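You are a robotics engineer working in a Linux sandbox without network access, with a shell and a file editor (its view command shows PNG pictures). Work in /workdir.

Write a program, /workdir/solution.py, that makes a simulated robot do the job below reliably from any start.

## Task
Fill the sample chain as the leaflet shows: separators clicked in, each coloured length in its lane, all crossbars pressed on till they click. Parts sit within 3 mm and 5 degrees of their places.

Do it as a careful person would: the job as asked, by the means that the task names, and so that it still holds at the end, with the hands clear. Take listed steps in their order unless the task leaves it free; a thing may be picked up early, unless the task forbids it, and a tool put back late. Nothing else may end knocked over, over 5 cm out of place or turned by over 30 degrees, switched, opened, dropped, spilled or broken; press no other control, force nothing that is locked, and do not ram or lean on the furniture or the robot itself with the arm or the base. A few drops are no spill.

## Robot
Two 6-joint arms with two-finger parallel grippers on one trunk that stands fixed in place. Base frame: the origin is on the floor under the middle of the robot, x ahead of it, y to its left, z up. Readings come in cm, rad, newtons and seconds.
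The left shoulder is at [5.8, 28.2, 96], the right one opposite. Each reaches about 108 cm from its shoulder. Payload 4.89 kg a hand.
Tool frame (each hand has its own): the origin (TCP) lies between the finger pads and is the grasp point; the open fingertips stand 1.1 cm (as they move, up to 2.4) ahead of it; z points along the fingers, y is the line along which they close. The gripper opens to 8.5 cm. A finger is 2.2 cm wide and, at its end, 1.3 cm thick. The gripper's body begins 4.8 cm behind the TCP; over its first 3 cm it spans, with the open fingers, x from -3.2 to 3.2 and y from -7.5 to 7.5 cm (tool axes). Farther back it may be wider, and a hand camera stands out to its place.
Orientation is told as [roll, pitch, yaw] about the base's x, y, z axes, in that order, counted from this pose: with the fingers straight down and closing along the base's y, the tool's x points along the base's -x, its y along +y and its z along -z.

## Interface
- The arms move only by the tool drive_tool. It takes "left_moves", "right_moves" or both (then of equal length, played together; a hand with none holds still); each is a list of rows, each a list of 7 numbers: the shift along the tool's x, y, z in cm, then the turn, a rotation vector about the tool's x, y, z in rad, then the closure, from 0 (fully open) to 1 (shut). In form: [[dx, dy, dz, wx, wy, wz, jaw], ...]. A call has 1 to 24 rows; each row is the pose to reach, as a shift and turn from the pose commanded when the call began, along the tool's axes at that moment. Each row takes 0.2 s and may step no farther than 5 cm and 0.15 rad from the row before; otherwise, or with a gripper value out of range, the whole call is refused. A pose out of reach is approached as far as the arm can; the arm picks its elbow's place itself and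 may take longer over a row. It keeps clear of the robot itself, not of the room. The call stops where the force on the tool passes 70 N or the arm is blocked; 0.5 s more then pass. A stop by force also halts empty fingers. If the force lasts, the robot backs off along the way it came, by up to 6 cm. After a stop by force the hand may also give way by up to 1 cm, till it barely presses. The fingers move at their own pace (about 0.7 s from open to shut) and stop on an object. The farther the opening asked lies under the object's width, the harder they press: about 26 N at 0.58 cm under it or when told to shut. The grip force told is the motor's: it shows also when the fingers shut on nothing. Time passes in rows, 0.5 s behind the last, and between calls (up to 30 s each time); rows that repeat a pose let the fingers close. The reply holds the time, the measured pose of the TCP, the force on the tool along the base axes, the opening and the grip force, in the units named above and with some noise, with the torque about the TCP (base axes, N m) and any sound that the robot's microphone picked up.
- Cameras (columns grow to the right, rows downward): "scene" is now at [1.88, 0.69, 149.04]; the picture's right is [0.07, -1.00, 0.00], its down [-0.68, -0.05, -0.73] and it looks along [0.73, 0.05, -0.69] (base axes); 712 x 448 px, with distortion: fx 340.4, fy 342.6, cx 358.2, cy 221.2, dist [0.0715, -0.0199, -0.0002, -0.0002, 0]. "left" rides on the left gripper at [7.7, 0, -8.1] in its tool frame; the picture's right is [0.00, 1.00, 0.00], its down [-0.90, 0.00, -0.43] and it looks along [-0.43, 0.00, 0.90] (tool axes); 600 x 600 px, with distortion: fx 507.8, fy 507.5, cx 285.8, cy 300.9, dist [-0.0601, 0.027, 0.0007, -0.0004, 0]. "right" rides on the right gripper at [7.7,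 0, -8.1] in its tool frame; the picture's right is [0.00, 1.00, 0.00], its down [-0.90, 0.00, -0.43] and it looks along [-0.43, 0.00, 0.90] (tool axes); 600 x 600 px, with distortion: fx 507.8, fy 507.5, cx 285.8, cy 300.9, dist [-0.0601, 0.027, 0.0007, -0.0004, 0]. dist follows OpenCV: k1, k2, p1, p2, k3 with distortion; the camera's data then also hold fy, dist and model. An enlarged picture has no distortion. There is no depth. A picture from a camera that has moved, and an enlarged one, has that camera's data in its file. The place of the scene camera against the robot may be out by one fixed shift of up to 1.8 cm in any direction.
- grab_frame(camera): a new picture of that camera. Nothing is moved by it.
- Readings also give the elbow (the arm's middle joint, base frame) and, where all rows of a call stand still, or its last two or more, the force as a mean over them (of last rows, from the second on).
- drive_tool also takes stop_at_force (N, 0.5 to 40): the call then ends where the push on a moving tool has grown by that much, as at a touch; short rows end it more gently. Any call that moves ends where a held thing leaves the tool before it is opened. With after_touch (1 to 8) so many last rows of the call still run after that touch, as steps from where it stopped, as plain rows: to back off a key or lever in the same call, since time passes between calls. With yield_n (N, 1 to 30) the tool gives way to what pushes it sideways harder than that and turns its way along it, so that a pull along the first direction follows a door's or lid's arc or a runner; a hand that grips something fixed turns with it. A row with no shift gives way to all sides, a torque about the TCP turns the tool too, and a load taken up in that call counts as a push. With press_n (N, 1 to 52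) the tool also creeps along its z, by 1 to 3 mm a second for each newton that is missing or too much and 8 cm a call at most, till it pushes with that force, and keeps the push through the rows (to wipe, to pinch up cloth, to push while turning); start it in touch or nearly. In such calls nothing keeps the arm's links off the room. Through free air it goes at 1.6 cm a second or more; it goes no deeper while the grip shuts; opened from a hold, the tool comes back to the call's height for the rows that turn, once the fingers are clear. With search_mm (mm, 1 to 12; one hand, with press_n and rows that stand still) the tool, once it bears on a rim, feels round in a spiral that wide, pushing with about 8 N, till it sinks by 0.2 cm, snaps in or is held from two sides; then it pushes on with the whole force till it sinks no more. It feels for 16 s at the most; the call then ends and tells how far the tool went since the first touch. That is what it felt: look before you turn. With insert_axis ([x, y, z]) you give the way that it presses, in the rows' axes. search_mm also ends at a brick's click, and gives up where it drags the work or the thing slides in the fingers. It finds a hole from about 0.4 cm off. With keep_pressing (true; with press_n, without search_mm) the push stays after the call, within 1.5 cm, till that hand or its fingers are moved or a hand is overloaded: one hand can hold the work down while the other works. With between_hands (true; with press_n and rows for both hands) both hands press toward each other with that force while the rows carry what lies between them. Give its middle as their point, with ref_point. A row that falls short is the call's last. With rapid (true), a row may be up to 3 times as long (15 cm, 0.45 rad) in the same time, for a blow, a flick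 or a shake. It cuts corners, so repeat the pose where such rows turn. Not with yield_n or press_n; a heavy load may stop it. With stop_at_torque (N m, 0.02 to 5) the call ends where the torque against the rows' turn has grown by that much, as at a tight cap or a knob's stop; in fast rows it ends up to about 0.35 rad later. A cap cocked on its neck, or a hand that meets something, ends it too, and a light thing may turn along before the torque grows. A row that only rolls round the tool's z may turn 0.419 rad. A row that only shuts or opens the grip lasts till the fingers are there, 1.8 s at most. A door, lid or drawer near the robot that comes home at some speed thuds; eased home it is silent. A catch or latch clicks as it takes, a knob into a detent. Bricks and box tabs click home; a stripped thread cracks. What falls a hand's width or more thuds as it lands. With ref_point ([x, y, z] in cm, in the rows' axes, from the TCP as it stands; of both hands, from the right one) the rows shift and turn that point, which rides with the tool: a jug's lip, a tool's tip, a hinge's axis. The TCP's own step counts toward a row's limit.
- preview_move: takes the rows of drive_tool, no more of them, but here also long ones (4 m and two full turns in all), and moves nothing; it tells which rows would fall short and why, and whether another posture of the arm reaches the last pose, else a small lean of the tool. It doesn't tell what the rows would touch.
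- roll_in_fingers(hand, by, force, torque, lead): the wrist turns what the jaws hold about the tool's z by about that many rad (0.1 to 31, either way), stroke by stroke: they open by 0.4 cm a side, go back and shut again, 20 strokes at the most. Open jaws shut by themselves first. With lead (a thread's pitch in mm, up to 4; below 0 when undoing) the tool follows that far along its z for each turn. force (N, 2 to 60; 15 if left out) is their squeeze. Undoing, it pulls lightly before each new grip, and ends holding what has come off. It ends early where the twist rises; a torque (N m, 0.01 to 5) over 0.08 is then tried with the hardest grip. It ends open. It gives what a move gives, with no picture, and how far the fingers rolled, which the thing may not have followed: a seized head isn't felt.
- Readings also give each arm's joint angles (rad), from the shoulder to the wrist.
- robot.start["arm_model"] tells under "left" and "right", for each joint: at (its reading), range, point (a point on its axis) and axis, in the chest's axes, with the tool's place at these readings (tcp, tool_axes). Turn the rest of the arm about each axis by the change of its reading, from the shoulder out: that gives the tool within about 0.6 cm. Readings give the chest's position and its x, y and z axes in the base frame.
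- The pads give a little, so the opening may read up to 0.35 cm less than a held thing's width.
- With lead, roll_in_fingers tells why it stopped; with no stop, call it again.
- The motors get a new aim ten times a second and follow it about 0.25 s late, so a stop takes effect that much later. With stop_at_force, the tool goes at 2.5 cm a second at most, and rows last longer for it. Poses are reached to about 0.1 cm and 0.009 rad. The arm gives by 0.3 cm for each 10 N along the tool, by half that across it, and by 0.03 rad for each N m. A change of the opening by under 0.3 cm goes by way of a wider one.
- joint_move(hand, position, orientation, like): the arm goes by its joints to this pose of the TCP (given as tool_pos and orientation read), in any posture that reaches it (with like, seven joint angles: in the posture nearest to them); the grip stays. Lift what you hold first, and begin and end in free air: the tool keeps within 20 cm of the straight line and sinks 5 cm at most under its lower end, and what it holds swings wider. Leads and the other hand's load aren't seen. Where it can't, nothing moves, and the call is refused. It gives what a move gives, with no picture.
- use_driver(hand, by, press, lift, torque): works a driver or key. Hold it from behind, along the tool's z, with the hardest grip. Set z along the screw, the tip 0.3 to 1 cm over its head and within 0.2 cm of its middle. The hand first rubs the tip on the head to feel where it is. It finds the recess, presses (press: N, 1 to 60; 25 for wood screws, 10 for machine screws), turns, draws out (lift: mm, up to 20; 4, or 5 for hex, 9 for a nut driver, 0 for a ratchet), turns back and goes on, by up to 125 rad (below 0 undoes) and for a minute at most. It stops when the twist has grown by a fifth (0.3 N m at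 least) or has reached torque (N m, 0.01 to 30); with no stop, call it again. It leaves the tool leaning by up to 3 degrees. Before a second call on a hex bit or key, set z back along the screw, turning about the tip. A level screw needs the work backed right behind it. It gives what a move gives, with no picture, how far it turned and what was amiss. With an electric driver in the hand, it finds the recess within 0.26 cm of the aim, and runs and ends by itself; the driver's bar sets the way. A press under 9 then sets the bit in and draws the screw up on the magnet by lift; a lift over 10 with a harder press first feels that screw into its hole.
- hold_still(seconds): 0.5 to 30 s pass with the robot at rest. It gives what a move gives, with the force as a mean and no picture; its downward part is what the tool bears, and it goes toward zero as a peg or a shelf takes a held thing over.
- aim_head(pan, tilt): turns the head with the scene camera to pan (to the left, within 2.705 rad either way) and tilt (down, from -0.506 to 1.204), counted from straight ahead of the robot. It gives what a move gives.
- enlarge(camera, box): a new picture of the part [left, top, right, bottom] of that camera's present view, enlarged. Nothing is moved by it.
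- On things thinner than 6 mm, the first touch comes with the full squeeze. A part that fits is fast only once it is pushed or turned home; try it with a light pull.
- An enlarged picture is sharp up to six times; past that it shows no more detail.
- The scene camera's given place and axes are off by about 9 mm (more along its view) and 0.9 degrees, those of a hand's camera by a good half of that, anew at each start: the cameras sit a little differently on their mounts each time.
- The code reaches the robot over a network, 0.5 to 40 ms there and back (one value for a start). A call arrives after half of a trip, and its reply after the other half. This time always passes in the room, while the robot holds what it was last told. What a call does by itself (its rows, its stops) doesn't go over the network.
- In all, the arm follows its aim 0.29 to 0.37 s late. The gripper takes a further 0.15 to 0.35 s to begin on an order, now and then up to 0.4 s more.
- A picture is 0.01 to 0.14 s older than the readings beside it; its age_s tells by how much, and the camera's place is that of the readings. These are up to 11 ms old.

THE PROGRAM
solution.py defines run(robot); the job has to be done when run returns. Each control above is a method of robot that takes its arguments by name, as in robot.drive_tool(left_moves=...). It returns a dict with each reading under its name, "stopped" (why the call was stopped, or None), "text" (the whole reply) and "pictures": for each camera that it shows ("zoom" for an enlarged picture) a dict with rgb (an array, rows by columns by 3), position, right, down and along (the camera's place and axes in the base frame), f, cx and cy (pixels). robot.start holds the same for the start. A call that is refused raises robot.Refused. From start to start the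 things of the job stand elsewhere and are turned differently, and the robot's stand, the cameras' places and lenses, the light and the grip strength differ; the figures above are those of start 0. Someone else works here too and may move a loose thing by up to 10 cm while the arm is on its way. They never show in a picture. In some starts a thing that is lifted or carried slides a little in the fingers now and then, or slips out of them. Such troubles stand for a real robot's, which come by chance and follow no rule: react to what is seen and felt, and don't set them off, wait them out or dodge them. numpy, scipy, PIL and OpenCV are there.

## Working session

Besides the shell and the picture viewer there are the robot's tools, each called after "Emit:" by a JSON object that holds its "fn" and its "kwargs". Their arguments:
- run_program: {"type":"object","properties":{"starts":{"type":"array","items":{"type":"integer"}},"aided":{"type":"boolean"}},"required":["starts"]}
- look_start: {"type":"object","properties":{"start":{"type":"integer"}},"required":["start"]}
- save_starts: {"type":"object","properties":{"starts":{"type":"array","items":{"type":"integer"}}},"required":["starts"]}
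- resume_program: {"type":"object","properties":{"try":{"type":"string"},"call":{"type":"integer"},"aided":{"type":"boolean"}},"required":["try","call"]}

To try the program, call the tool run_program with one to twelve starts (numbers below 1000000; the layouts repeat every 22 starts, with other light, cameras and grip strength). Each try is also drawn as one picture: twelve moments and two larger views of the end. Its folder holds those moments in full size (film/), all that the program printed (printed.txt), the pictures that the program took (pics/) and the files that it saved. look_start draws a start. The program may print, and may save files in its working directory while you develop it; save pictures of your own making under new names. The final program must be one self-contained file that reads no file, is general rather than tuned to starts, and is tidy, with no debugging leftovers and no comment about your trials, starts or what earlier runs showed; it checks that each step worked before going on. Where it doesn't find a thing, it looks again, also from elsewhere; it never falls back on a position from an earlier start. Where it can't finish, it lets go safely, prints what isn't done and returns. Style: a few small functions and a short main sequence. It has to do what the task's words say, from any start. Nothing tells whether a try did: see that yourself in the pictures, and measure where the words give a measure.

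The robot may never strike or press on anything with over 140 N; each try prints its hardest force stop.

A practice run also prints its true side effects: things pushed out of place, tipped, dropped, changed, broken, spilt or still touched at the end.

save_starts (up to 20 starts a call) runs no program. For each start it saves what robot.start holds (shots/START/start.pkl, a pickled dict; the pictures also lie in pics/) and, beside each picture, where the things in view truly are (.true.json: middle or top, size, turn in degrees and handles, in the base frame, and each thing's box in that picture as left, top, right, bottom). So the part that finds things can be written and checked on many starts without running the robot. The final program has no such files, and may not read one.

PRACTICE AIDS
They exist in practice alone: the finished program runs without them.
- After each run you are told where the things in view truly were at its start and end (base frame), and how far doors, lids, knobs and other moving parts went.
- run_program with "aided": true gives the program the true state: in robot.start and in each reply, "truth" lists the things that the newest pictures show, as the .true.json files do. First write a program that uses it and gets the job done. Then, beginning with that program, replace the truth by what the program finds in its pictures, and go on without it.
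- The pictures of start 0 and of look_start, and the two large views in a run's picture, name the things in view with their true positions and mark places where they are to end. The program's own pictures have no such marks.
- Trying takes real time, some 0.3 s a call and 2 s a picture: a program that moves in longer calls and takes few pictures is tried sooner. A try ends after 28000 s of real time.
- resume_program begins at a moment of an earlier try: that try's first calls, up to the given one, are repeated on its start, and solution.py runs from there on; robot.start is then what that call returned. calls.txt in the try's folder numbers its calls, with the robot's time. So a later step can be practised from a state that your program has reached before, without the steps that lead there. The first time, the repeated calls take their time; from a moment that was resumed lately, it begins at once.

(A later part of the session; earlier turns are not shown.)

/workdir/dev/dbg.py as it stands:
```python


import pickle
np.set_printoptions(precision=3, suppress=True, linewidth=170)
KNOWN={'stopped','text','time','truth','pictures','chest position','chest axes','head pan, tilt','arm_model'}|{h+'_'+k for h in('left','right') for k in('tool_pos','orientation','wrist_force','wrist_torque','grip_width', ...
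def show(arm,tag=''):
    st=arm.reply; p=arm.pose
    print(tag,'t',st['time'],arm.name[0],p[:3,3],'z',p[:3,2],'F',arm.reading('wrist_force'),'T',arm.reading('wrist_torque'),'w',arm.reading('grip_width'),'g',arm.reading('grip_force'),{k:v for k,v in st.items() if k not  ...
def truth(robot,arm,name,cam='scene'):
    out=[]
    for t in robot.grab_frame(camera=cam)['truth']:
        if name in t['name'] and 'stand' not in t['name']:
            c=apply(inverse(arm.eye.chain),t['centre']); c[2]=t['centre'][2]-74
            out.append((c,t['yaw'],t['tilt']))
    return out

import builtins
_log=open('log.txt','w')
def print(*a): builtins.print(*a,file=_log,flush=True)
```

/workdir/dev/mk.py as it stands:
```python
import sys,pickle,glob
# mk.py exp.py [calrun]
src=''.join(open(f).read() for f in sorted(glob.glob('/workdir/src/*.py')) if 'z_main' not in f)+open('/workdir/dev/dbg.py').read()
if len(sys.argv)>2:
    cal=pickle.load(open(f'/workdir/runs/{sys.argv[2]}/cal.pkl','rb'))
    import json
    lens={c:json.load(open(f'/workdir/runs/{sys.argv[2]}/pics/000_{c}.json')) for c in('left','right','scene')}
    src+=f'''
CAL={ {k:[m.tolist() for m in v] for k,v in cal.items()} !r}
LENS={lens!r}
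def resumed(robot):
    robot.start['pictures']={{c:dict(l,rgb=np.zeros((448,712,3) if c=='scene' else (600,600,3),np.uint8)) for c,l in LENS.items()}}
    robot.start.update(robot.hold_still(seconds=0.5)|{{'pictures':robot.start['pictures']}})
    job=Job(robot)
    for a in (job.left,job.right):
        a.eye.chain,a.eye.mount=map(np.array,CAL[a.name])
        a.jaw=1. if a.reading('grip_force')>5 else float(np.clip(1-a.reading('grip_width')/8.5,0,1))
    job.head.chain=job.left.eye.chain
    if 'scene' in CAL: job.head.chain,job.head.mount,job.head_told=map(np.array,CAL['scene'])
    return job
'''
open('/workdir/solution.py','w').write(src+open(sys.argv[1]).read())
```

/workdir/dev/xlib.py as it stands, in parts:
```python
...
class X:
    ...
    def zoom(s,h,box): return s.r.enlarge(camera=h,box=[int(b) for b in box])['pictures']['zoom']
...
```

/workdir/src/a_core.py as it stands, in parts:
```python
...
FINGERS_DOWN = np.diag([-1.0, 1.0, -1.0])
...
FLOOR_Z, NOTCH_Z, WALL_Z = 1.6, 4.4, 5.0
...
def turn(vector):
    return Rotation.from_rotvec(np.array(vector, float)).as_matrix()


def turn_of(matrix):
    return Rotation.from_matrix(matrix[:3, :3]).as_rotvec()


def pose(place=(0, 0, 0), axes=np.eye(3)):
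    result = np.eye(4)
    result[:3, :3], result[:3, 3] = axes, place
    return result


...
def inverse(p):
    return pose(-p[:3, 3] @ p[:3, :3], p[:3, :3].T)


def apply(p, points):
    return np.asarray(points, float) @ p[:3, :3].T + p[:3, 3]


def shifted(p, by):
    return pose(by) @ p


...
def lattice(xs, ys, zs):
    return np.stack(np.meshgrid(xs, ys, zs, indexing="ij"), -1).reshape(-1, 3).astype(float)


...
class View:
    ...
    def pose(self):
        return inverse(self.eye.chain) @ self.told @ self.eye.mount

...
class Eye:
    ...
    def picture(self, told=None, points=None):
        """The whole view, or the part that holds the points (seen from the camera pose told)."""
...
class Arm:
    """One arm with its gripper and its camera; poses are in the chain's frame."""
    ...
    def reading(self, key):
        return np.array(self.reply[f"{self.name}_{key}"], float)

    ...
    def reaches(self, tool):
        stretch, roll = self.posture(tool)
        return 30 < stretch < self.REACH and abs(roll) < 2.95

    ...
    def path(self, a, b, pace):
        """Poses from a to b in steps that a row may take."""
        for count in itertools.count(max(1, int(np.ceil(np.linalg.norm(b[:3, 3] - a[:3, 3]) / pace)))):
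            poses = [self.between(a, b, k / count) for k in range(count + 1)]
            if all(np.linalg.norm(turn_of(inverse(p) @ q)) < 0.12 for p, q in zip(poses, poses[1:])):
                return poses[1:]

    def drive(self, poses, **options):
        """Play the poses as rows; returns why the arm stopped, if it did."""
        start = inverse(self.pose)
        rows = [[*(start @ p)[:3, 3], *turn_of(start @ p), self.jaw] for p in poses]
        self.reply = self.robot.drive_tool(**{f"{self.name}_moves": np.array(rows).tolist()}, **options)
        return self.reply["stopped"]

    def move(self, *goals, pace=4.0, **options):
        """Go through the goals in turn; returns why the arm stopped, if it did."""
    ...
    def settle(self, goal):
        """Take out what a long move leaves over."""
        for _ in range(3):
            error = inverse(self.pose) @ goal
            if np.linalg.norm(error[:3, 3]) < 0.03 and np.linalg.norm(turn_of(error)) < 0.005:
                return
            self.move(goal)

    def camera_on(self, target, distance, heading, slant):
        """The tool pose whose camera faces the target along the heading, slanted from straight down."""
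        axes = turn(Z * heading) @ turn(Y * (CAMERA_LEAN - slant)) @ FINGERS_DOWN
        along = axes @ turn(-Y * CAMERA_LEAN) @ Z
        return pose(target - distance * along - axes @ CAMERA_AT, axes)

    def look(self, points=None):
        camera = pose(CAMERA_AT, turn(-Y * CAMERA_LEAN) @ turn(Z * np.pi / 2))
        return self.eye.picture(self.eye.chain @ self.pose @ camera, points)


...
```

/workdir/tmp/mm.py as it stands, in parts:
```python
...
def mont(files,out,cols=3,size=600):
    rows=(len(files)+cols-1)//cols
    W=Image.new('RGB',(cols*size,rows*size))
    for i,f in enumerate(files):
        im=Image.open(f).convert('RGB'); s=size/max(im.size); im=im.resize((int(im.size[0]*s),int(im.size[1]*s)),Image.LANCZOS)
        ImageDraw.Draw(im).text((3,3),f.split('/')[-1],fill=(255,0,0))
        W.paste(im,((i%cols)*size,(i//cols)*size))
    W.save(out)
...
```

View /workdir/tmp/v.png

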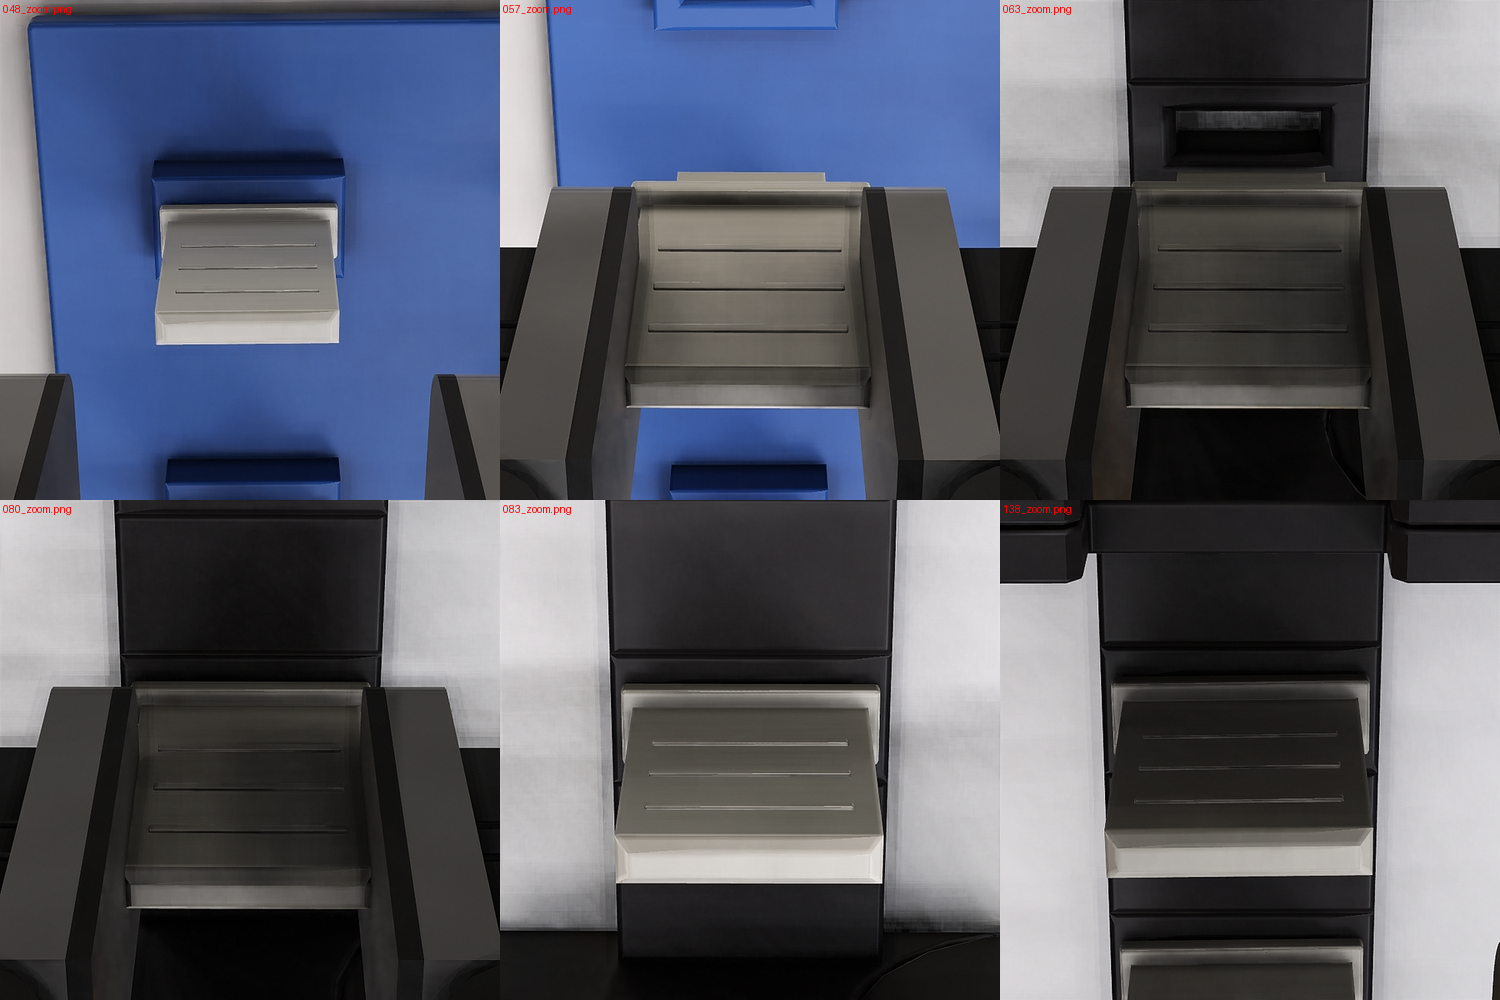

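```bash
cd /workdir; tail -2 runs/007*/calls.txt; cat > dev/e5.py <<'E'
def cab(robot,a,name):
    c,yaw,tilt=truth(robot,a,name)[0]; print('  truth',name,c,yaw,tilt)
    return pose(c,turn(Z*(np.radians(yaw+90)-turn_of(a.eye.chain)[2])))
def run(robot):
    job=resumed(robot); a=job.left
    stand=inverse(a.eye.chain)@pose([70.5,33.2,74.025],turn(Z*np.radians(8)))
    for k,(sp,slot) in enumerate([((0,2.8),(2.6,5.6)),((4.5,2.8),(0,5.6)),((4.5,-2.8),(-2.6,5.6))]):
        grip=pose([0,0,0.8],FINGERS_DOWN)
        g=stand@pose([*sp,3.9])@grip
        a.jaw=1-3.2/8.5
        a.move(shifted(a.pose,Z*3),shifted(g,Z*7),shifted(g,Z*2)); a.move(g,stop_at_force=6); a.settle(g)
        a.jaw=1.; a.move(a.pose,a.pose,a.pose)
        t=pose([*slot,4.3])@grip@inverse(g)@a.pose
        a.move(shifted(g,Z*6),shifted(t,Z*5),shifted(t,Z*1.2)); a.move(shifted(t,Z*.7))
        a.drive([a.pose]*12,press_n=12); show(a,'press')
        a.jaw=1-3.2/8.5; a.move(a.pose,a.pose)
    a.move(shifted(a.pose,Z*8))
    for name,r,lane,along,rot in (('green',.6,3.9,0,1),('orange',.8,-3.9,15,1),('grey',.7,1.3,15.5,1),('blue',.6,-1.3,15.5,1)):
        c=cab(robot,job.left,name,) if name=='x' else None
        a.move(pose([10,15,22],turn(Z*np.pi/2)@FINGERS_DOWN))
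        c,yaw,tilt=truth(robot,a,name,'left')[0]; c=pose(c,turn(Z*(np.radians(yaw+90)-turn_of(a.eye.chain)[2])))
        down=turn(Z*np.pi/2)@FINGERS_DOWN
        for lean in np.arange(0,.8,.05):
            g=c@pose([0,along,0],turn(-Y*lean)@down)@pose([0,0,-1.9])
            if a.reaches(shifted(g,Z*5)): break
        print(name,'lean',lean)
        a.jaw=1-(2*r+1)/8.5
        a.move(shifted(g,Z*5)); a.move(g@pose(-Z*2)); a.move(g,stop_at_force=6); a.settle(g); show(a,'at')
        a.reply=robot.hold_still(seconds=2); print(a.reply['left_mean force'] if 'left_mean force' in a.reply else a.reply['text'])
        a.jaw=1.; a.move(a.pose,a.pose,a.pose); show(a,'shut')
        a.move(shifted(g,Z*5),pace=1.5); a.reply=robot.hold_still(seconds=3); show(a,'up'); print(a.reply.get('left_mean force'))
        cab(robot,a,name)
        if along==0:
            t=pose([lane,0,5.6+1.9],down)
            a.move(shifted(t,Z*3),t); a.settle(t); cab(robot,a,name)
            a.jaw=1-(2*r+.6)/8.5; a.move(a.pose,a.pose); show(a,'open')
        else:
            t=pose([lane,20.5,FLOOR_Z+r+1.9],down)
            a.move(shifted(t,Z*7)); cab(robot,a,name); a.move(shifted(t,Z*1),pace=1); a.settle(shifted(t,Z*1)); show(a,'low'); cab(robot,a,name)
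            a.move(shifted(t,Z*.1)); a.settle(shifted(t,Z*.1)); show(a,'down'); cab(robot,a,name)
            t=shifted(t,[0,-2.2,0.05]); a.move(t,pace=.5); a.settle(t); show(a,'slid'); cab(robot,a,name)
            a.jaw=1-(2*r+.6)/8.5; a.move(a.pose,a.pose); show(a,'open'); cab(robot,a,name)
            a.move(shifted(t,Z*5)); cab(robot,a,name)
            a.jaw=1; t=pose([lane,22.5,FLOOR_Z+r+2.4-.6],down); a.move(shifted(t,Z*4),t); a.settle(t)
            t=pose([lane,18.1,FLOOR_Z+r+2.4-.6],down); a.move(t,pace=.4); show(a,'pushed'); a.move(shifted(t,Y),shifted(t,Y+Z*5))
        cab(robot,a,name); robot.hold_still(seconds=10); cab(robot,a,name)
    a.move(a.camera_on(Z*2,34,np.pi/2,0)); a.look()
E
python3 dev/mk.py dev/e5.py 006_start16
```

```text
115 153.1 s enlarge
116 153.1 s grab_frame
```

Emit:
{"fn": "resume_program", "kwargs": {"try": "007_start16", "call": 116, "aided": true}}

```text
start 16: the program ran to its end; ended at 405 s after 184 calls; force stops 0; side effects: none; picture: runs/008_start16/film.png
truly, at the start (base frame, cm): orange servo cable sample middle [92.3, 4.1, 76.2], turned -95.0 degrees; blue air hose sample middle [99.5, 3.5, 76.0], turned -95.0 degrees; grey control cable sample middle [95.9, 3.8, 76.1], turned -95.0 degrees; green encoder cable sample middle [88.7, 4.5, 76.0], turned -95.0 degrees; separator middle [65.6, 35.3, 76.3], turned -82.0 degrees; separator middle [66.4, 29.8, 76.3], turned -82.0 degrees; separator middle [70.1, 36.0, 76.3], turned -82.0 degrees; separator middle [70.9, 30.4, 76.3], turned -82.0 degrees; separator middle [74.5, 36.6, 76.3], turned -82.0 degrees; separator middle [75.3, 31.1, 76.3], turned -82.0 degrees; crossbar middle [64.2, -35.8, 74.6], turned 16.0 degrees; crossbar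 middle [92.7, -28.3, 74.9], turned -179.0 degrees; crossbar middle [85.0, -41.6, 74.6], turned -97.0 degrees; crossbar middle [98.7, -33.7, 74.6], turned -20.0 degrees; crossbar middle [64.6, -22.4, 74.6], turned -148.0 degrees; separator stand middle [70.5, 33.2, 74.6], turned -82.0 degrees
truly, at the end (base frame, cm): orange servo cable sample middle [69.6, -0.1, 76.4], turned -90.0 degrees; blue air hose sample middle [72.5, 0.0, 76.2], turned -89.0 degrees; grey control cable sample middle [74.8, 0.0, 76.3], turned -90.0 degrees; green encoder cable sample middle [77.4, -0.2, 76.2], turned -90.0 degrees; separator middle [73.5, -5.6, 76.7], turned -89.0 degrees; separator middle [76.1, -5.6, 76.7], turned -90.0 degrees; separator middle [76.1, 5.6, 76.7], turned -89.0 degrees; separator middle [70.8, -5.9, 76.7], turned -90.0 degrees; separator middle [73.5, 5.6, 76.7], turned -89.0 degrees; separator middle [70.9, 5.6, 76.7], turned -90.0 degrees; crossbar middle [64.2, -35.8, 74.6], turned 16.0 degrees; crossbar middle [92.7, -28.3, 74.9], turned -179.0 degrees; crossbar middle [85.0, -41.6, 74.6], turned -97.0 degrees; crossbar middle [98.7, -33.7, 74.6], turned -20.0 degrees; crossbar middle [64.6, -22.4, 74.6], turned -148.0 degrees; cable rest middle [94.1, 4.0, 75.0], turned -95.0 degrees
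```

```bash
cd /workdir; cut -c1-170 runs/008*/log.txt;  ls runs/008*/pics/*.png | xargs -n1 basename | tail -3| tr '\n' ' '
```

```text
press t 170.2 l [2.605 5.622 5.435] z [-0.003  0.007 -1.   ] F [-3.8  1.4 12.9] T [ 0.    0.1  -0.07] w 2.03 g 31.5 {'heard': 'snap'} 
press t 187.2 l [0.005 5.647 5.065] z [ 0.005 -0.005 -1.   ] F [-2.9 -0.3 12.2] T [0.04 0.09 0.05] w 2.0 g 31.5 {'heard': 'snap'} 
press t 203.9 l [-2.585  5.642  5.155] z [ 0.007  0.003 -1.   ] F [-3.3  1.5 13.1] T [0.   0.09 0.  ] w 2.01 g 31.8 {'heard': 'snap'} 
green lean 0.0
at t 216.9 l [15.158  4.47   3.935] z [-0.004  0.004 -1.   ] F [0.8 0.5 0.4] T [0.   0.   0.03] w 2.18 g 0.0  
[-0.05, -0.09, -0.05]
shut t 221.0 l [15.168  4.48   3.955] z [ 0.003  0.004 -1.   ] F [0.4 0.4 0.1] T [0.08 0.   0.03] w 1.17 g 31.8  
up t 226.0 l [15.138  4.46   8.955] z [-0.004  0.003 -1.   ] F [-0.1  0.3 -0.1] T [0.   0.04 0.01] w 1.17 g 31.7  
[-0.13, 0.12, -0.52]
  truth green [15.168  4.34   7.   ] -95.0 1
  truth green [ 3.841 -0.195  5.6  ] -90.0 1
open t 231.5 l [ 3.862 -0.045  7.565] z [-0.004 -0.004 -1.   ] F [ 0.6 -0.5 -0.2] T [ 0.03 -0.04  0.03] w 1.76 g 0.1  
  truth green [ 3.841 -0.195  2.2  ] -90.0 0
  truth green [ 3.841 -0.195  2.2  ] -90.0 0
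orange lean 0.0
at t 250.6 l [20.192 19.011  4.075] z [-0.002  0.003 -1.   ] F [-0.1  0.1  0.4] T [ 0.   -0.02  0.  ] w 2.57 g 0.1  
[-0.14, 0.1, -0.25]
shut t 254.7 l [20.192 19.011  4.065] z [-0.002  0.003 -1.   ] F [-0.3  0.6 -0.5] T [0.   0.   0.01] w 1.55 g 31.8  
up t 259.7 l [20.172 18.991  9.055] z [ 0.002  0.001 -1.   ] F [-0.1  0.  -0.8] T [ 0.18 -0.03 -0.02] w 1.55 g 31.5  
[-0.01, 0.07, -1.32]
  truth orange [18.766  4.019  7.2  ] -95.0 0
  truth orange [-4.226  5.551  9.4  ] -90.0 0
low t 266.4 l [-3.9   20.47   5.335] z [-0.007  0.004 -1.   ] F [-0.2  0.2 -1.1] T [0.16 0.03 0.01] w 1.55 g 32.1  
  truth orange [-3.926  5.45   3.4  ] -90.0 0
down t 269.8 l [-3.85  20.449  4.455] z [ 0.002  0.    -1.   ] F [-0.1  0.  -1.1] T [ 0.19 -0.01  0.03] w 1.55 g 31.7  
  truth orange [-3.826  5.449  2.6  ] -90.0 0
slid t 274.1 l [-3.913 18.3    4.375] z [ 0.004 -0.002 -1.   ] F [ 0.1  0.8 -0.5] T [0.2  0.01 0.  ] w 1.55 g 32.4  
  truth orange [-3.939  3.25   2.5  ] -90.0 0
open t 275.6 l [-3.912 18.31   4.375] z [ 0.003 -0.004 -1.   ] F [ 0.3  0.1 -0.2] T [0.03 0.02 0.  ] w 2.2 g 0.0  
  truth orange [-3.939  3.25   2.4  ] -90.0 0
  truth orange [-3.939  3.25   2.4  ] -90.0 0
pushed t 283.6 l [-3.934 18.05   4.225] z [ 0.002 -0.003 -1.   ] F [ 0.4  0.5 -0.5] T [ 0.   -0.01 -0.04] w 0.0 g 25.8  
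  truth orange [-3.958 -0.05   2.4  ] -90.0 0
  truth orange [-3.958 -0.05   2.4  ] -90.0 0
grey lean 0.15000000000000002
at t 303.9 l [23.543 19.152  3.975] z [ 0.151 -0.018 -0.988] F [ 0.6  0.2 -0.8] T [0.01 0.01 0.  ] w 2.39 g 0.0  
[0.04, -0.06, 0.03]
shut t 308.2 l [23.543 19.152  3.965] z [ 0.151 -0.019 -0.988] F [ 0.6 -0.2 -0.5] T [-0.03 -0.02  0.01] w 1.42 g 31.9  
up t 313.2 l [23.433 19.103  8.965] z [ 0.151 -0.006 -0.988] F [ 0.2  0.6 -1.1] T [ 0.11 -0.04 -0.02] w 1.42 g 32.0  
[0.05, -0.07, -0.85]
  truth grey [22.264  3.699  6.8  ] -95.0 1
  truth grey [1.372 5.119 9.4  ] -90.0 9
low t 319.8 l [ 1.39  20.449  5.185] z [ 0.     0.002 -1.   ] F [-0.7  0.  -1. ] T [ 0.15 -0.02  0.01] w 1.42 g 32.1  
  truth grey [1.371 4.919 3.2  ] -90.0 9
down t 323.3 l [ 1.3   20.48   4.285] z [ 0.  0. -1.] F [ 0.7 -0.9  0.7] T [-0.22  0.    0.07] w 1.42 g 32.2  
  truth grey [1.271 5.02  2.3  ] -90.0 9
slid t 327.6 l [ 1.298 18.33   4.215] z [-0.    -0.004 -1.   ] F [ 0.2 -0.9 -0.5] T [ 0.11 -0.01  0.  ] w 1.42 g 31.9  
  truth grey [1.259 2.82  2.4  ] -90.0 8
open t 329.5 l [ 1.308 18.34   4.215] z [-0.    -0.007 -1.   ] F [-0.8  0.  -0.4] T [ 0.01 -0.01  0.  ] w 1.97 g 0.1  
  truth grey [1.159 2.82  2.3  ] -90.0 0
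  truth grey [1.159 2.82  2.3  ] -90.0 0
pushed t 337.2 l [ 1.327 18.15   4.075] z [ 0.    -0.004 -1.   ] F [-0.1  0.3 -0.1] T [-0.01 -0.03  0.  ] w 0.02 g 26.2  
  truth grey [1.243 0.02  2.3  ] -90.0 0
  truth grey [1.243 0.02  2.3  ] -90.0 0
blue lean 0.30000000000000004
at t 357.4 l [26.802 18.933  3.845] z [ 0.296 -0.032 -0.955] F [ 0.2 -0.3  0.8] T [-0.04  0.01  0.  ] w 2.19 g 0.1  
[0.07, -0.02, 0.02]
shut t 361.6 l [26.802 18.913  3.845] z [ 0.296 -0.03  -0.955] F [ 0.1  1.3 -0.2] T [ 0.01 -0.04  0.02] w 1.19 g 32.2  
up t 366.5 l [26.842 18.923  8.775] z [ 0.296 -0.028 -0.955] F [-1.3 -0.1 -0.1] T [ 0.07 -0.01 -0.01] w 1.19 g 31.4  
[0.16, -0.03, -0.25]
  truth blue [25.962  3.378  6.9  ] -95.0 0
  truth blue [-1.33   4.835  9.2  ] -90.0 18
low t 375.2 l [-1.32  20.475  5.115] z [-0.    -0.002 -1.   ] F [ 1.1  0.3 -1. ] T [ 0.04 -0.02  0.01] w 1.19 g 31.7  
  truth blue [-1.329  4.935  3.1  ] -90.0 18
down t 378.7 l [-1.35  20.545  4.145] z [ 0.002  0.003 -1.   ] F [0.5 0.2 0.3] T [0.04 0.   0.  ] w 1.19 g 31.9  
  truth blue [-1.329  5.035  2.2  ] -90.0 18
slid t 382.9 l [-1.253 18.284  4.185] z [-0.    -0.002 -1.   ] F [-0.1  0.9  0.2] T [ 0.06  0.02 -0.01] w 1.19 g 31.6  
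  truth blue [-1.242  2.734  2.3  ] -90.0 18
open t 384.4 l [-1.253 18.284  4.195] z [-0.    -0.002 -1.   ] F [ 0.1 -0.4 -0.3] T [ 0.   -0.01  0.  ] w 1.83 g 0.0  
  truth blue [-1.042  2.733  2.2  ] -89.0 30
  truth blue [-1.042  2.733  2.2  ] -89.0 30
pushed t 391.5 l [-1.384 18.115  3.935] z [-0.    -0.002 -1.   ] F [-0.5  0.6  0.4] T [0.   0.   0.01] w 0.02 g 26.1  
  truth blue [-1.057  0.033  2.2  ] -89.0 23
  truth blue [-1.057  0.033  2.2  ] -89.0 23
329_scene.png 331_scene.png 333_zoom.png 
```

View /workdir/runs/008_start16/pics/333_zoom.png

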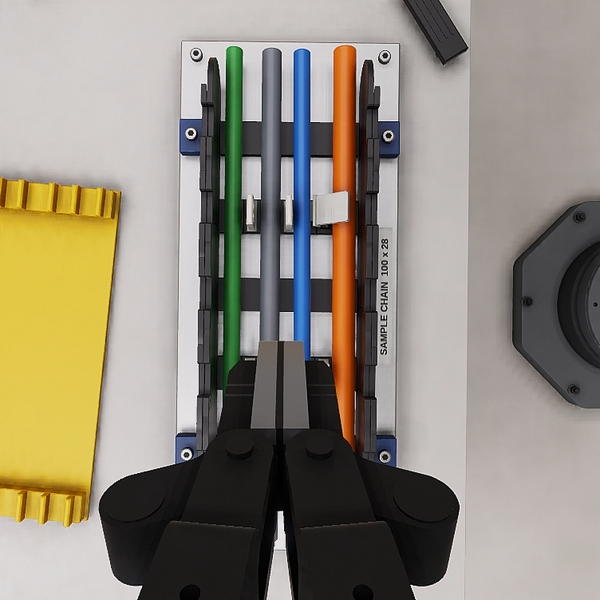

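```bash
cd /workdir; tail -2 runs/008*/calls.txt; ls runs/008*/pics | head -8; cat runs/008*/pics/329_scene.json; wc runs/008*/calls.txt; cat runs/008*/printed.txt
```

```text
299 405.2 s drive_tool
300 405.2 s enlarge
141_scene.json
141_scene.png
180_left.json
180_left.png
192_scene.json
192_scene.png
197_scene.json
197_scene.png
{"position": [1.88, 0.01, 149.0], "right": [0.0004, -1.0, 0.0], "down": [-0.6883, -0.0003, -0.7254], "along": [0.7254, 0.0002, -0.6883], "f": 304.0, "cx": 358.2, "cy": 221.2, "fy": 306.0, "dist": [0.0715, -0.0199, -0.0002, -0.0002, 0], "model": "radial", "age_s": 0.036} 300 1200 6628 runs/008_start16/calls.txt
```

```bash
cd /workdir; python3 - <<'E'
import glob,cv2,numpy as np
fs=sorted(glob.glob('runs/008*/pics/*_scene.png')); ims=[]
for f in fs:
    im=cv2.resize(cv2.imread(f)[208:248,345:405],None,fx=4,fy=4,interpolation=cv2.INTER_CUBIC); cv2.putText(im,f[-13:-10],(2,12),0,.5,(0,0,255)); ims.append(im)
while len(ims)%7: ims.append(ims[0]*0)
cv2.imwrite('tmp/v.png',np.vstack([np.hstack(ims[i:i+7]) for i in range(0,len(ims),7)]))
E
```

```text
(no output)
```

View /workdir/tmp/v.png

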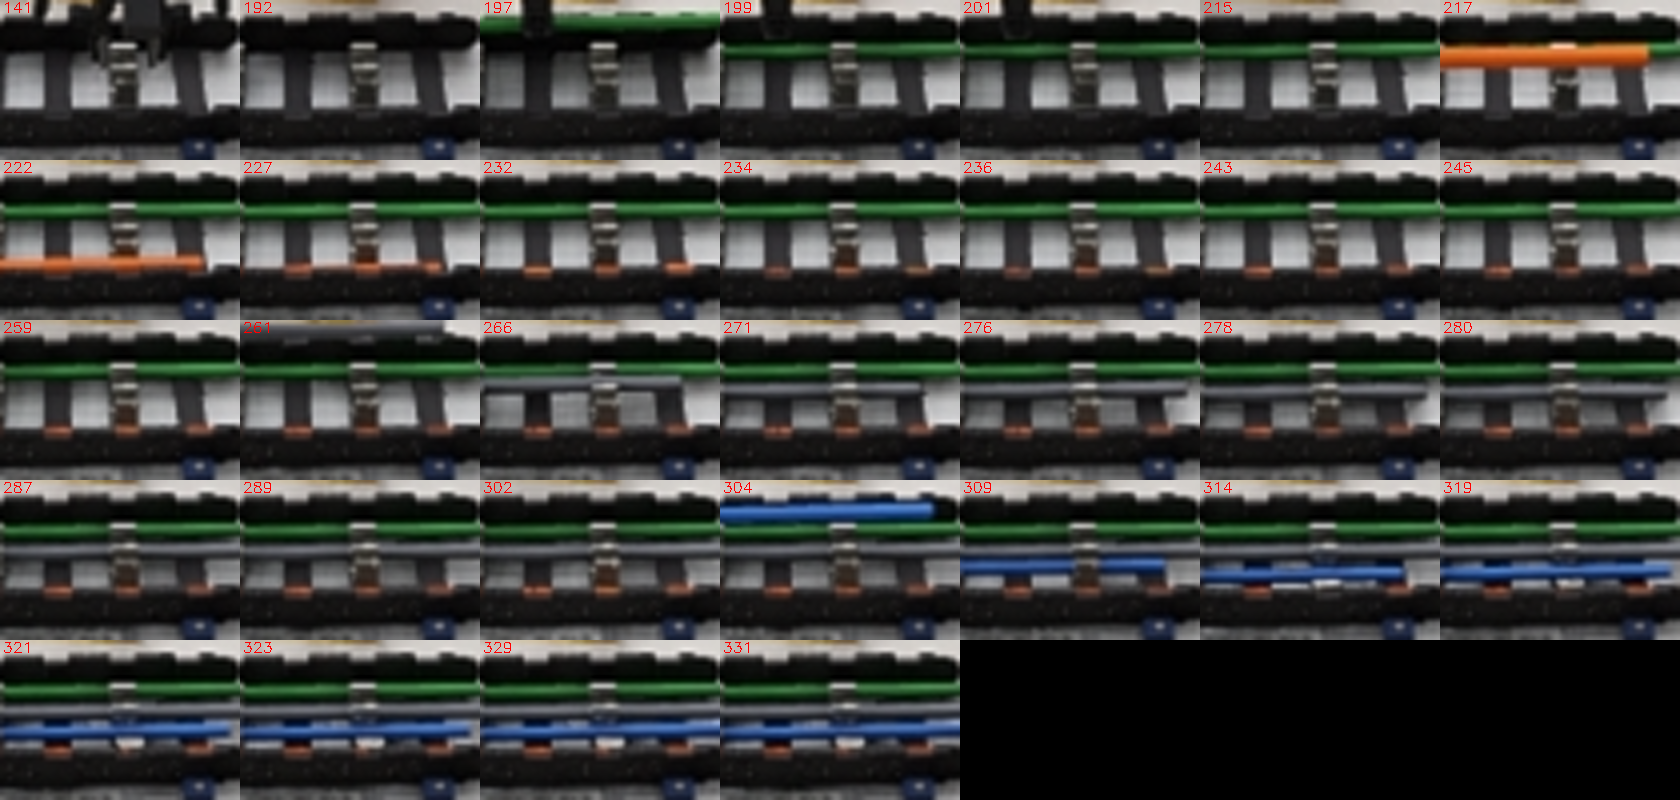

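```bash
cd /workdir; sed -n 268,284p runs/008*/calls.txt | tr '\n' ';'; cat >> dev/dbg.py <<'E'
def trace():
    d=Arm.drive
    def drive(self,poses,**o):
        r=d(self,poses,**o); show(self,'   .%d yaw%.3f'%(len(poses),np.arctan2(self.pose[1,1],self.pose[0,1]))); return r
    Arm.drive=drive
E
cat > dev/e6.py <<'E'
def run(robot):
    job=resumed(robot); a=job.left; trace()
    down=turn(Z*np.pi/2)@FINGERS_DOWN
    show(a)
    def peek():
        job.head.picture(HT,lattice([-6,6],[-14,2],[1,5]))
        print([t for t in truth(robot,a,'separator') if t[0][1]<0])
    HT=job.head.picture().told
    peek()
    t=pose([-1.3,20.5,FLOOR_Z+.6+1.9],down)
    a.move(shifted(t,Z*.1)); peek()
    for k in range(3):
        a.move(shifted(t,Z*.1)); peek()
E
python3 dev/mk.py dev/e6.py 006_start16
```

```text
268 366.5 s hold_still;269 366.6 s grab_frame;270 369.7 s drive_tool;271 369.7 s grab_frame;272 371.8 s drive_tool;273 373.5 s drive_tool;274 374.4 s drive_tool;275 375.2 s drive_tool;276 375.2 s grab_frame;277 376.1 s drive_tool;278 377.0 s drive_tool;279 377.8 s drive_tool;280 378.7 s drive_tool;281 378.7 s grab_frame;282 380.3 s drive_tool;283 381.2 s drive_tool;284 382.1 s drive_tool;
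```

Emit:
{"fn": "resume_program", "kwargs": {"try": "008_start16", "call": 276, "aided": true}}

```text
start 16: the program ran to its end; ended at 379 s after 16 calls; force stops 0; side effects: blue length is still touched; picture: runs/009_start16/film.png
truly, at the start (base frame, cm): orange servo cable sample middle [92.3, 4.1, 76.2], turned -95.0 degrees; blue air hose sample middle [99.5, 3.5, 76.0], turned -95.0 degrees; grey control cable sample middle [95.9, 3.8, 76.1], turned -95.0 degrees; green encoder cable sample middle [88.7, 4.5, 76.0], turned -95.0 degrees; separator middle [65.6, 35.3, 76.3], turned -82.0 degrees; separator middle [66.4, 29.8, 76.3], turned -82.0 degrees; separator middle [70.1, 36.0, 76.3], turned -82.0 degrees; separator middle [70.9, 30.4, 76.3], turned -82.0 degrees; separator middle [74.5, 36.6, 76.3], turned -82.0 degrees; separator middle [75.3, 31.1, 76.3], turned -82.0 degrees; crossbar middle [64.2, -35.8, 74.6], turned 16.0 degrees; crossbar middle [92.7, -28.3, 74.9], turned -179.0 degrees; crossbar middle [85.0, -41.6, 74.6], turned -97.0 degrees; crossbar middle [98.7, -33.7, 74.6], turned -20.0 degrees; crossbar middle [64.6, -22.4, 74.6], turned -148.0 degrees; separator stand middle [70.5, 33.2, 74.6], turned -82.0 degrees
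truly, at the end (base frame, cm): orange servo cable sample middle [69.7, -0.1, 76.4], turned -89.0 degrees; blue air hose sample middle [72.1, 4.9, 76.7], turned -90.0 degrees; grey control cable sample middle [74.7, 0.0, 76.3], turned -90.0 degrees; green encoder cable sample middle [77.3, -0.1, 76.2], turned -90.0 degrees; separator middle [73.5, -5.6, 76.7], turned -89.0 degrees; separator middle [76.1, -5.6, 76.7], turned -90.0 degrees; separator middle [76.1, 5.6, 76.7], turned -89.0 degrees; separator middle [71.3, -5.7, 77.2], turned -89.0 degrees; separator middle [73.5, 5.6, 76.7], turned -89.0 degrees; separator middle [70.9, 5.6, 76.7], turned -89.0 degrees; crossbar middle [64.2, -35.8, 74.6], turned 16.0 degrees; crossbar middle [92.7, -28.3, 74.9], turned -179.0 degrees; crossbar middle [85.0, -41.6, 74.6], turned -97.0 degrees; crossbar middle [98.7, -33.7, 74.6], turned -20.0 degrees; crossbar middle [64.6, -22.4, 74.6], turned -148.0 degrees; separator stand middle [70.5, 33.2, 74.6], turned -82.0 degrees
```

```bash
cd /workdir; cut -c1-200 runs/009*/log.txt; python3 -c "
import sys,glob; sys.path.insert(0,'tmp'); from mm import mont
fs=sorted(glob.glob('runs/009*/pics/*zoom.png'))[1:]; mont(fs[:3],'tmp/v.png',3,560)"
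```

```text
 t 374.9 l [-1.26  20.505  4.635] z [-0.003  0.002 -1.   ] F [-0.2  1.1  0. ] T [ 0.05 -0.02  0.  ] w 1.15 g 31.8 {'taken': ''} 
[(array([-0.09 , -5.573,  2.7  ]), -89.0, 0), (array([ 2.51 , -5.588,  2.7  ]), -90.0, 0), (array([-2.29, -5.66,  3.2 ]), -89.0, 0)]
   .1 yaw3.141 t 375.9 l [-1.38  20.485  4.305] z [-0.005  0.002 -1.   ] F [-0.3  0.8  0. ] T [ 0.04  0.02 -0.03] w 1.15 g 31.8  
[(array([-0.09 , -5.573,  2.7  ]), -89.0, 0), (array([ 2.51 , -5.588,  2.7  ]), -90.0, 0), (array([-2.29, -5.66,  3.2 ]), -89.0, 0)]
   .1 yaw3.141 t 376.8 l [-1.27  20.505  4.175] z [ 0.005  0.002 -1.   ] F [ 0.8  0.7 -0.6] T [ 0.03  0.02 -0.01] w 1.15 g 32.0  
[(array([-0.09 , -5.573,  2.7  ]), -89.0, 0), (array([ 2.51 , -5.588,  2.7  ]), -90.0, 0), (array([-2.29, -5.66,  3.2 ]), -89.0, 0)]
   .1 yaw3.141 t 377.7 l [-1.27  20.505  4.205] z [ 0.005  0.002 -1.   ] F [ 0.7 -0.4 -0.2] T [-0.01  0.   -0.01] w 1.15 g 32.0  
[(array([-0.09 , -5.573,  2.7  ]), -89.0, 0), (array([ 2.51 , -5.588,  2.7  ]), -90.0, 0), (array([-2.29, -5.66,  3.2 ]), -89.0, 0)]
   .1 yaw3.141 t 378.6 l [-1.35  20.525  4.195] z [-0.005 -0.005 -1.   ] F [-0.5  0.1 -1. ] T [0.02 0.   0.05] w 1.15 g 31.5  
[(array([-0.09 , -5.573,  2.7  ]), -89.0, 0), (array([ 2.51 , -5.588,  2.7  ]), -90.0, 0), (array([-2.29, -5.66,  3.2 ]), -89.0, 0)]
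```

View /workdir/tmp/v.png

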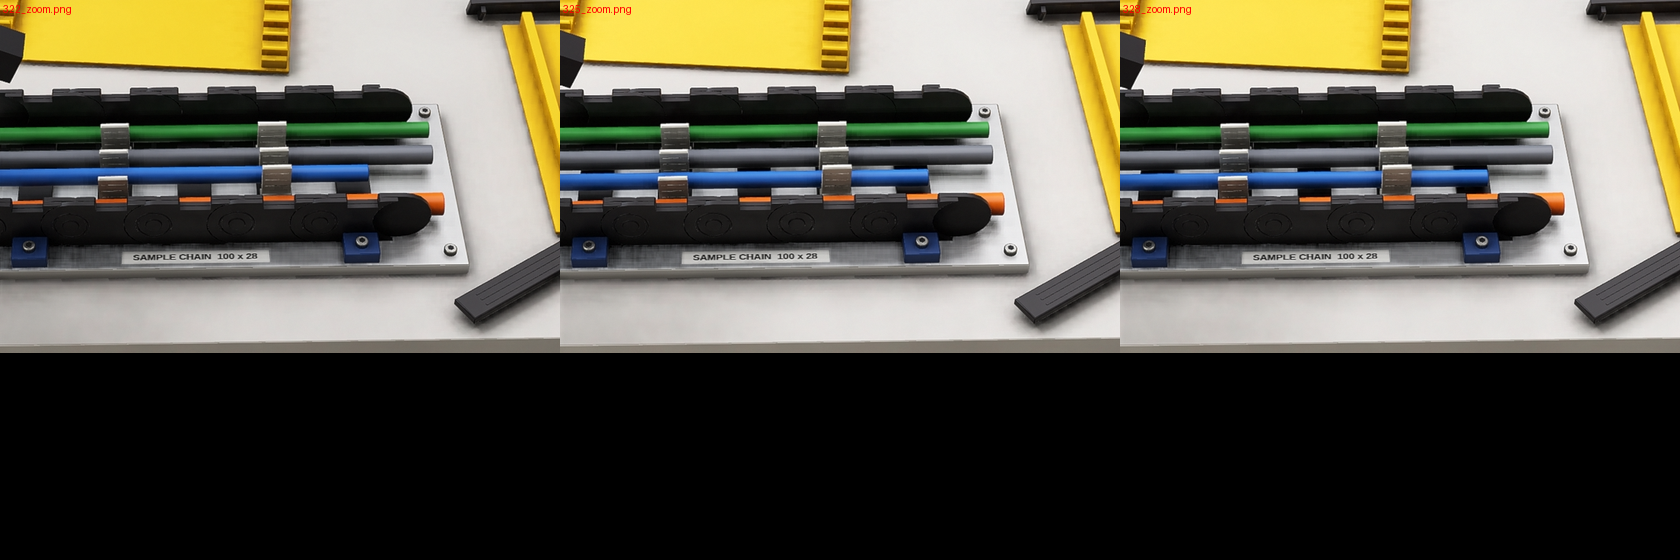

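```bash
cd /workdir
cat > dev/e7.py <<'E'
def run(robot):
    job=resumed(robot); a=job.right
    for k,(c,yaw,link,off) in enumerate([((64.2,-35.8),16,0,(0,0)),((64.6,-22.4),-148,5.6,(0.15,0)),((85.0,-41.6),-97,-5.6,(0,0.15))]):
        b=inverse(a.eye.chain)@pose([*c,73.87+1.3],turn(Z*np.radians((yaw+180)%180-90)))
        grip=pose([0,0,1.45],FINGERS_DOWN); g=b@grip
        a.jaw=1-3.2/8.5
        a.move(shifted(g,Z*12),shifted(g,Z*3)); a.look(apply(b,lattice([-7,7],[-2,2],[0]))); a.move(shifted(g,Z*.6)); a.move(g,stop_at_force=6); a.settle(g); show(a,'at')
        a.jaw=1.; a.move(a.pose,a.pose,a.pose); show(a,'shut')
        grip=inverse(b)@a.pose; grip[1,3]=0
        a.move(shifted(g,Z*7)); a.look()
        t=pose([off[0],link+off[1],5.0])@pose([0,0,1.45],FINGERS_DOWN)
        a.move(shifted(t,Z*5),shifted(t,Z*2)); a.settle(shifted(t,Z*1.6)); show(a,'over'); a.look()
        if k==0:
            for dz in np.arange(0,20):
                n=a.pose
                a.drive([shifted(n,-Z*.15)]*3); show(a,'dz%.2f'%dz)
                if a.reading('wrist_force')[2]>30: break
        else:
            a.move(shifted(t,-Z*.3),stop_at_force=4,pace=.3); show(a,'touch')
            a.drive([a.pose]*12,press_n=10); show(a,'press10')
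            a.drive([a.pose]*12,press_n=25); show(a,'press25')
        a.look()
        a.jaw=1-3.2/8.5; a.move(a.pose,a.pose); show(a,'open')
        a.move(shifted(t,Z*8)); a.look()
        print([t for t in truth(robot,a,'crossbar','right') if abs(t[0][1])<12])
E
python3 dev/mk.py dev/e7.py 006_start16
```

```text
(no output)
```

Emit:
{"fn": "resume_program", "kwargs": {"try": "006_start16", "call": 31, "aided": true}}

```text
start 16: the program ran to its end; ended at 161 s after 87 calls; force stops 0; side effects: none; picture: runs/010_start16/film.png
truly, at the start (base frame, cm): orange servo cable sample middle [92.3, 4.1, 76.2], turned -95.0 degrees; blue air hose sample middle [99.5, 3.5, 76.0], turned -95.0 degrees; grey control cable sample middle [95.9, 3.8, 76.1], turned -95.0 degrees; green encoder cable sample middle [88.7, 4.5, 76.0], turned -95.0 degrees; separator middle [65.6, 35.3, 76.3], turned -82.0 degrees; separator middle [66.4, 29.8, 76.3], turned -82.0 degrees; separator middle [70.1, 36.0, 76.3], turned -82.0 degrees; separator middle [70.9, 30.4, 76.3], turned -82.0 degrees; separator middle [74.5, 36.6, 76.3], turned -82.0 degrees; separator middle [75.3, 31.1, 76.3], turned -82.0 degrees; crossbar middle [64.2, -35.8, 74.6], turned 16.0 degrees; crossbar middle [92.7, -28.3, 74.9], turned -179.0 degrees; crossbar middle [85.0, -41.6, 74.6], turned -97.0 degrees; crossbar middle [98.7, -33.7, 74.6], turned -20.0 degrees; crossbar middle [64.6, -22.4, 74.6], turned -148.0 degrees; separator stand middle [70.5, 33.2, 74.6], turned -82.0 degrees
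truly, at the end (base frame, cm): orange servo cable sample middle [92.3, 4.1, 76.2], turned -95.0 degrees; blue air hose sample middle [99.5, 3.5, 76.0], turned -95.0 degrees; grey control cable sample middle [95.9, 3.8, 76.1], turned -95.0 degrees; green encoder cable sample middle [88.7, 4.5, 76.0], turned -95.0 degrees; separator middle [65.6, 35.3, 76.3], turned -82.0 degrees; separator middle [66.4, 29.8, 76.3], turned -82.0 degrees; separator middle [70.1, 36.0, 76.3], turned -82.0 degrees; separator middle [70.9, 30.4, 76.3], turned -82.0 degrees; separator middle [74.5, 36.6, 76.3], turned -82.0 degrees; separator middle [75.3, 31.1, 76.3], turned -82.0 degrees; crossbar middle [73.5, 0.0, 78.4], turned 90.0 degrees; crossbar middle [92.7, -28.3, 74.9], turned -179.0 degrees; crossbar middle [73.5, -5.6, 78.5], turned -90.0 degrees; crossbar middle [98.7, -33.7, 74.6], turned -20.0 degrees; crossbar middle [73.5, 5.6, 78.4], turned -90.0 degrees; cable rest middle [94.1, 4.0, 75.0], turned -95.0 degrees
```

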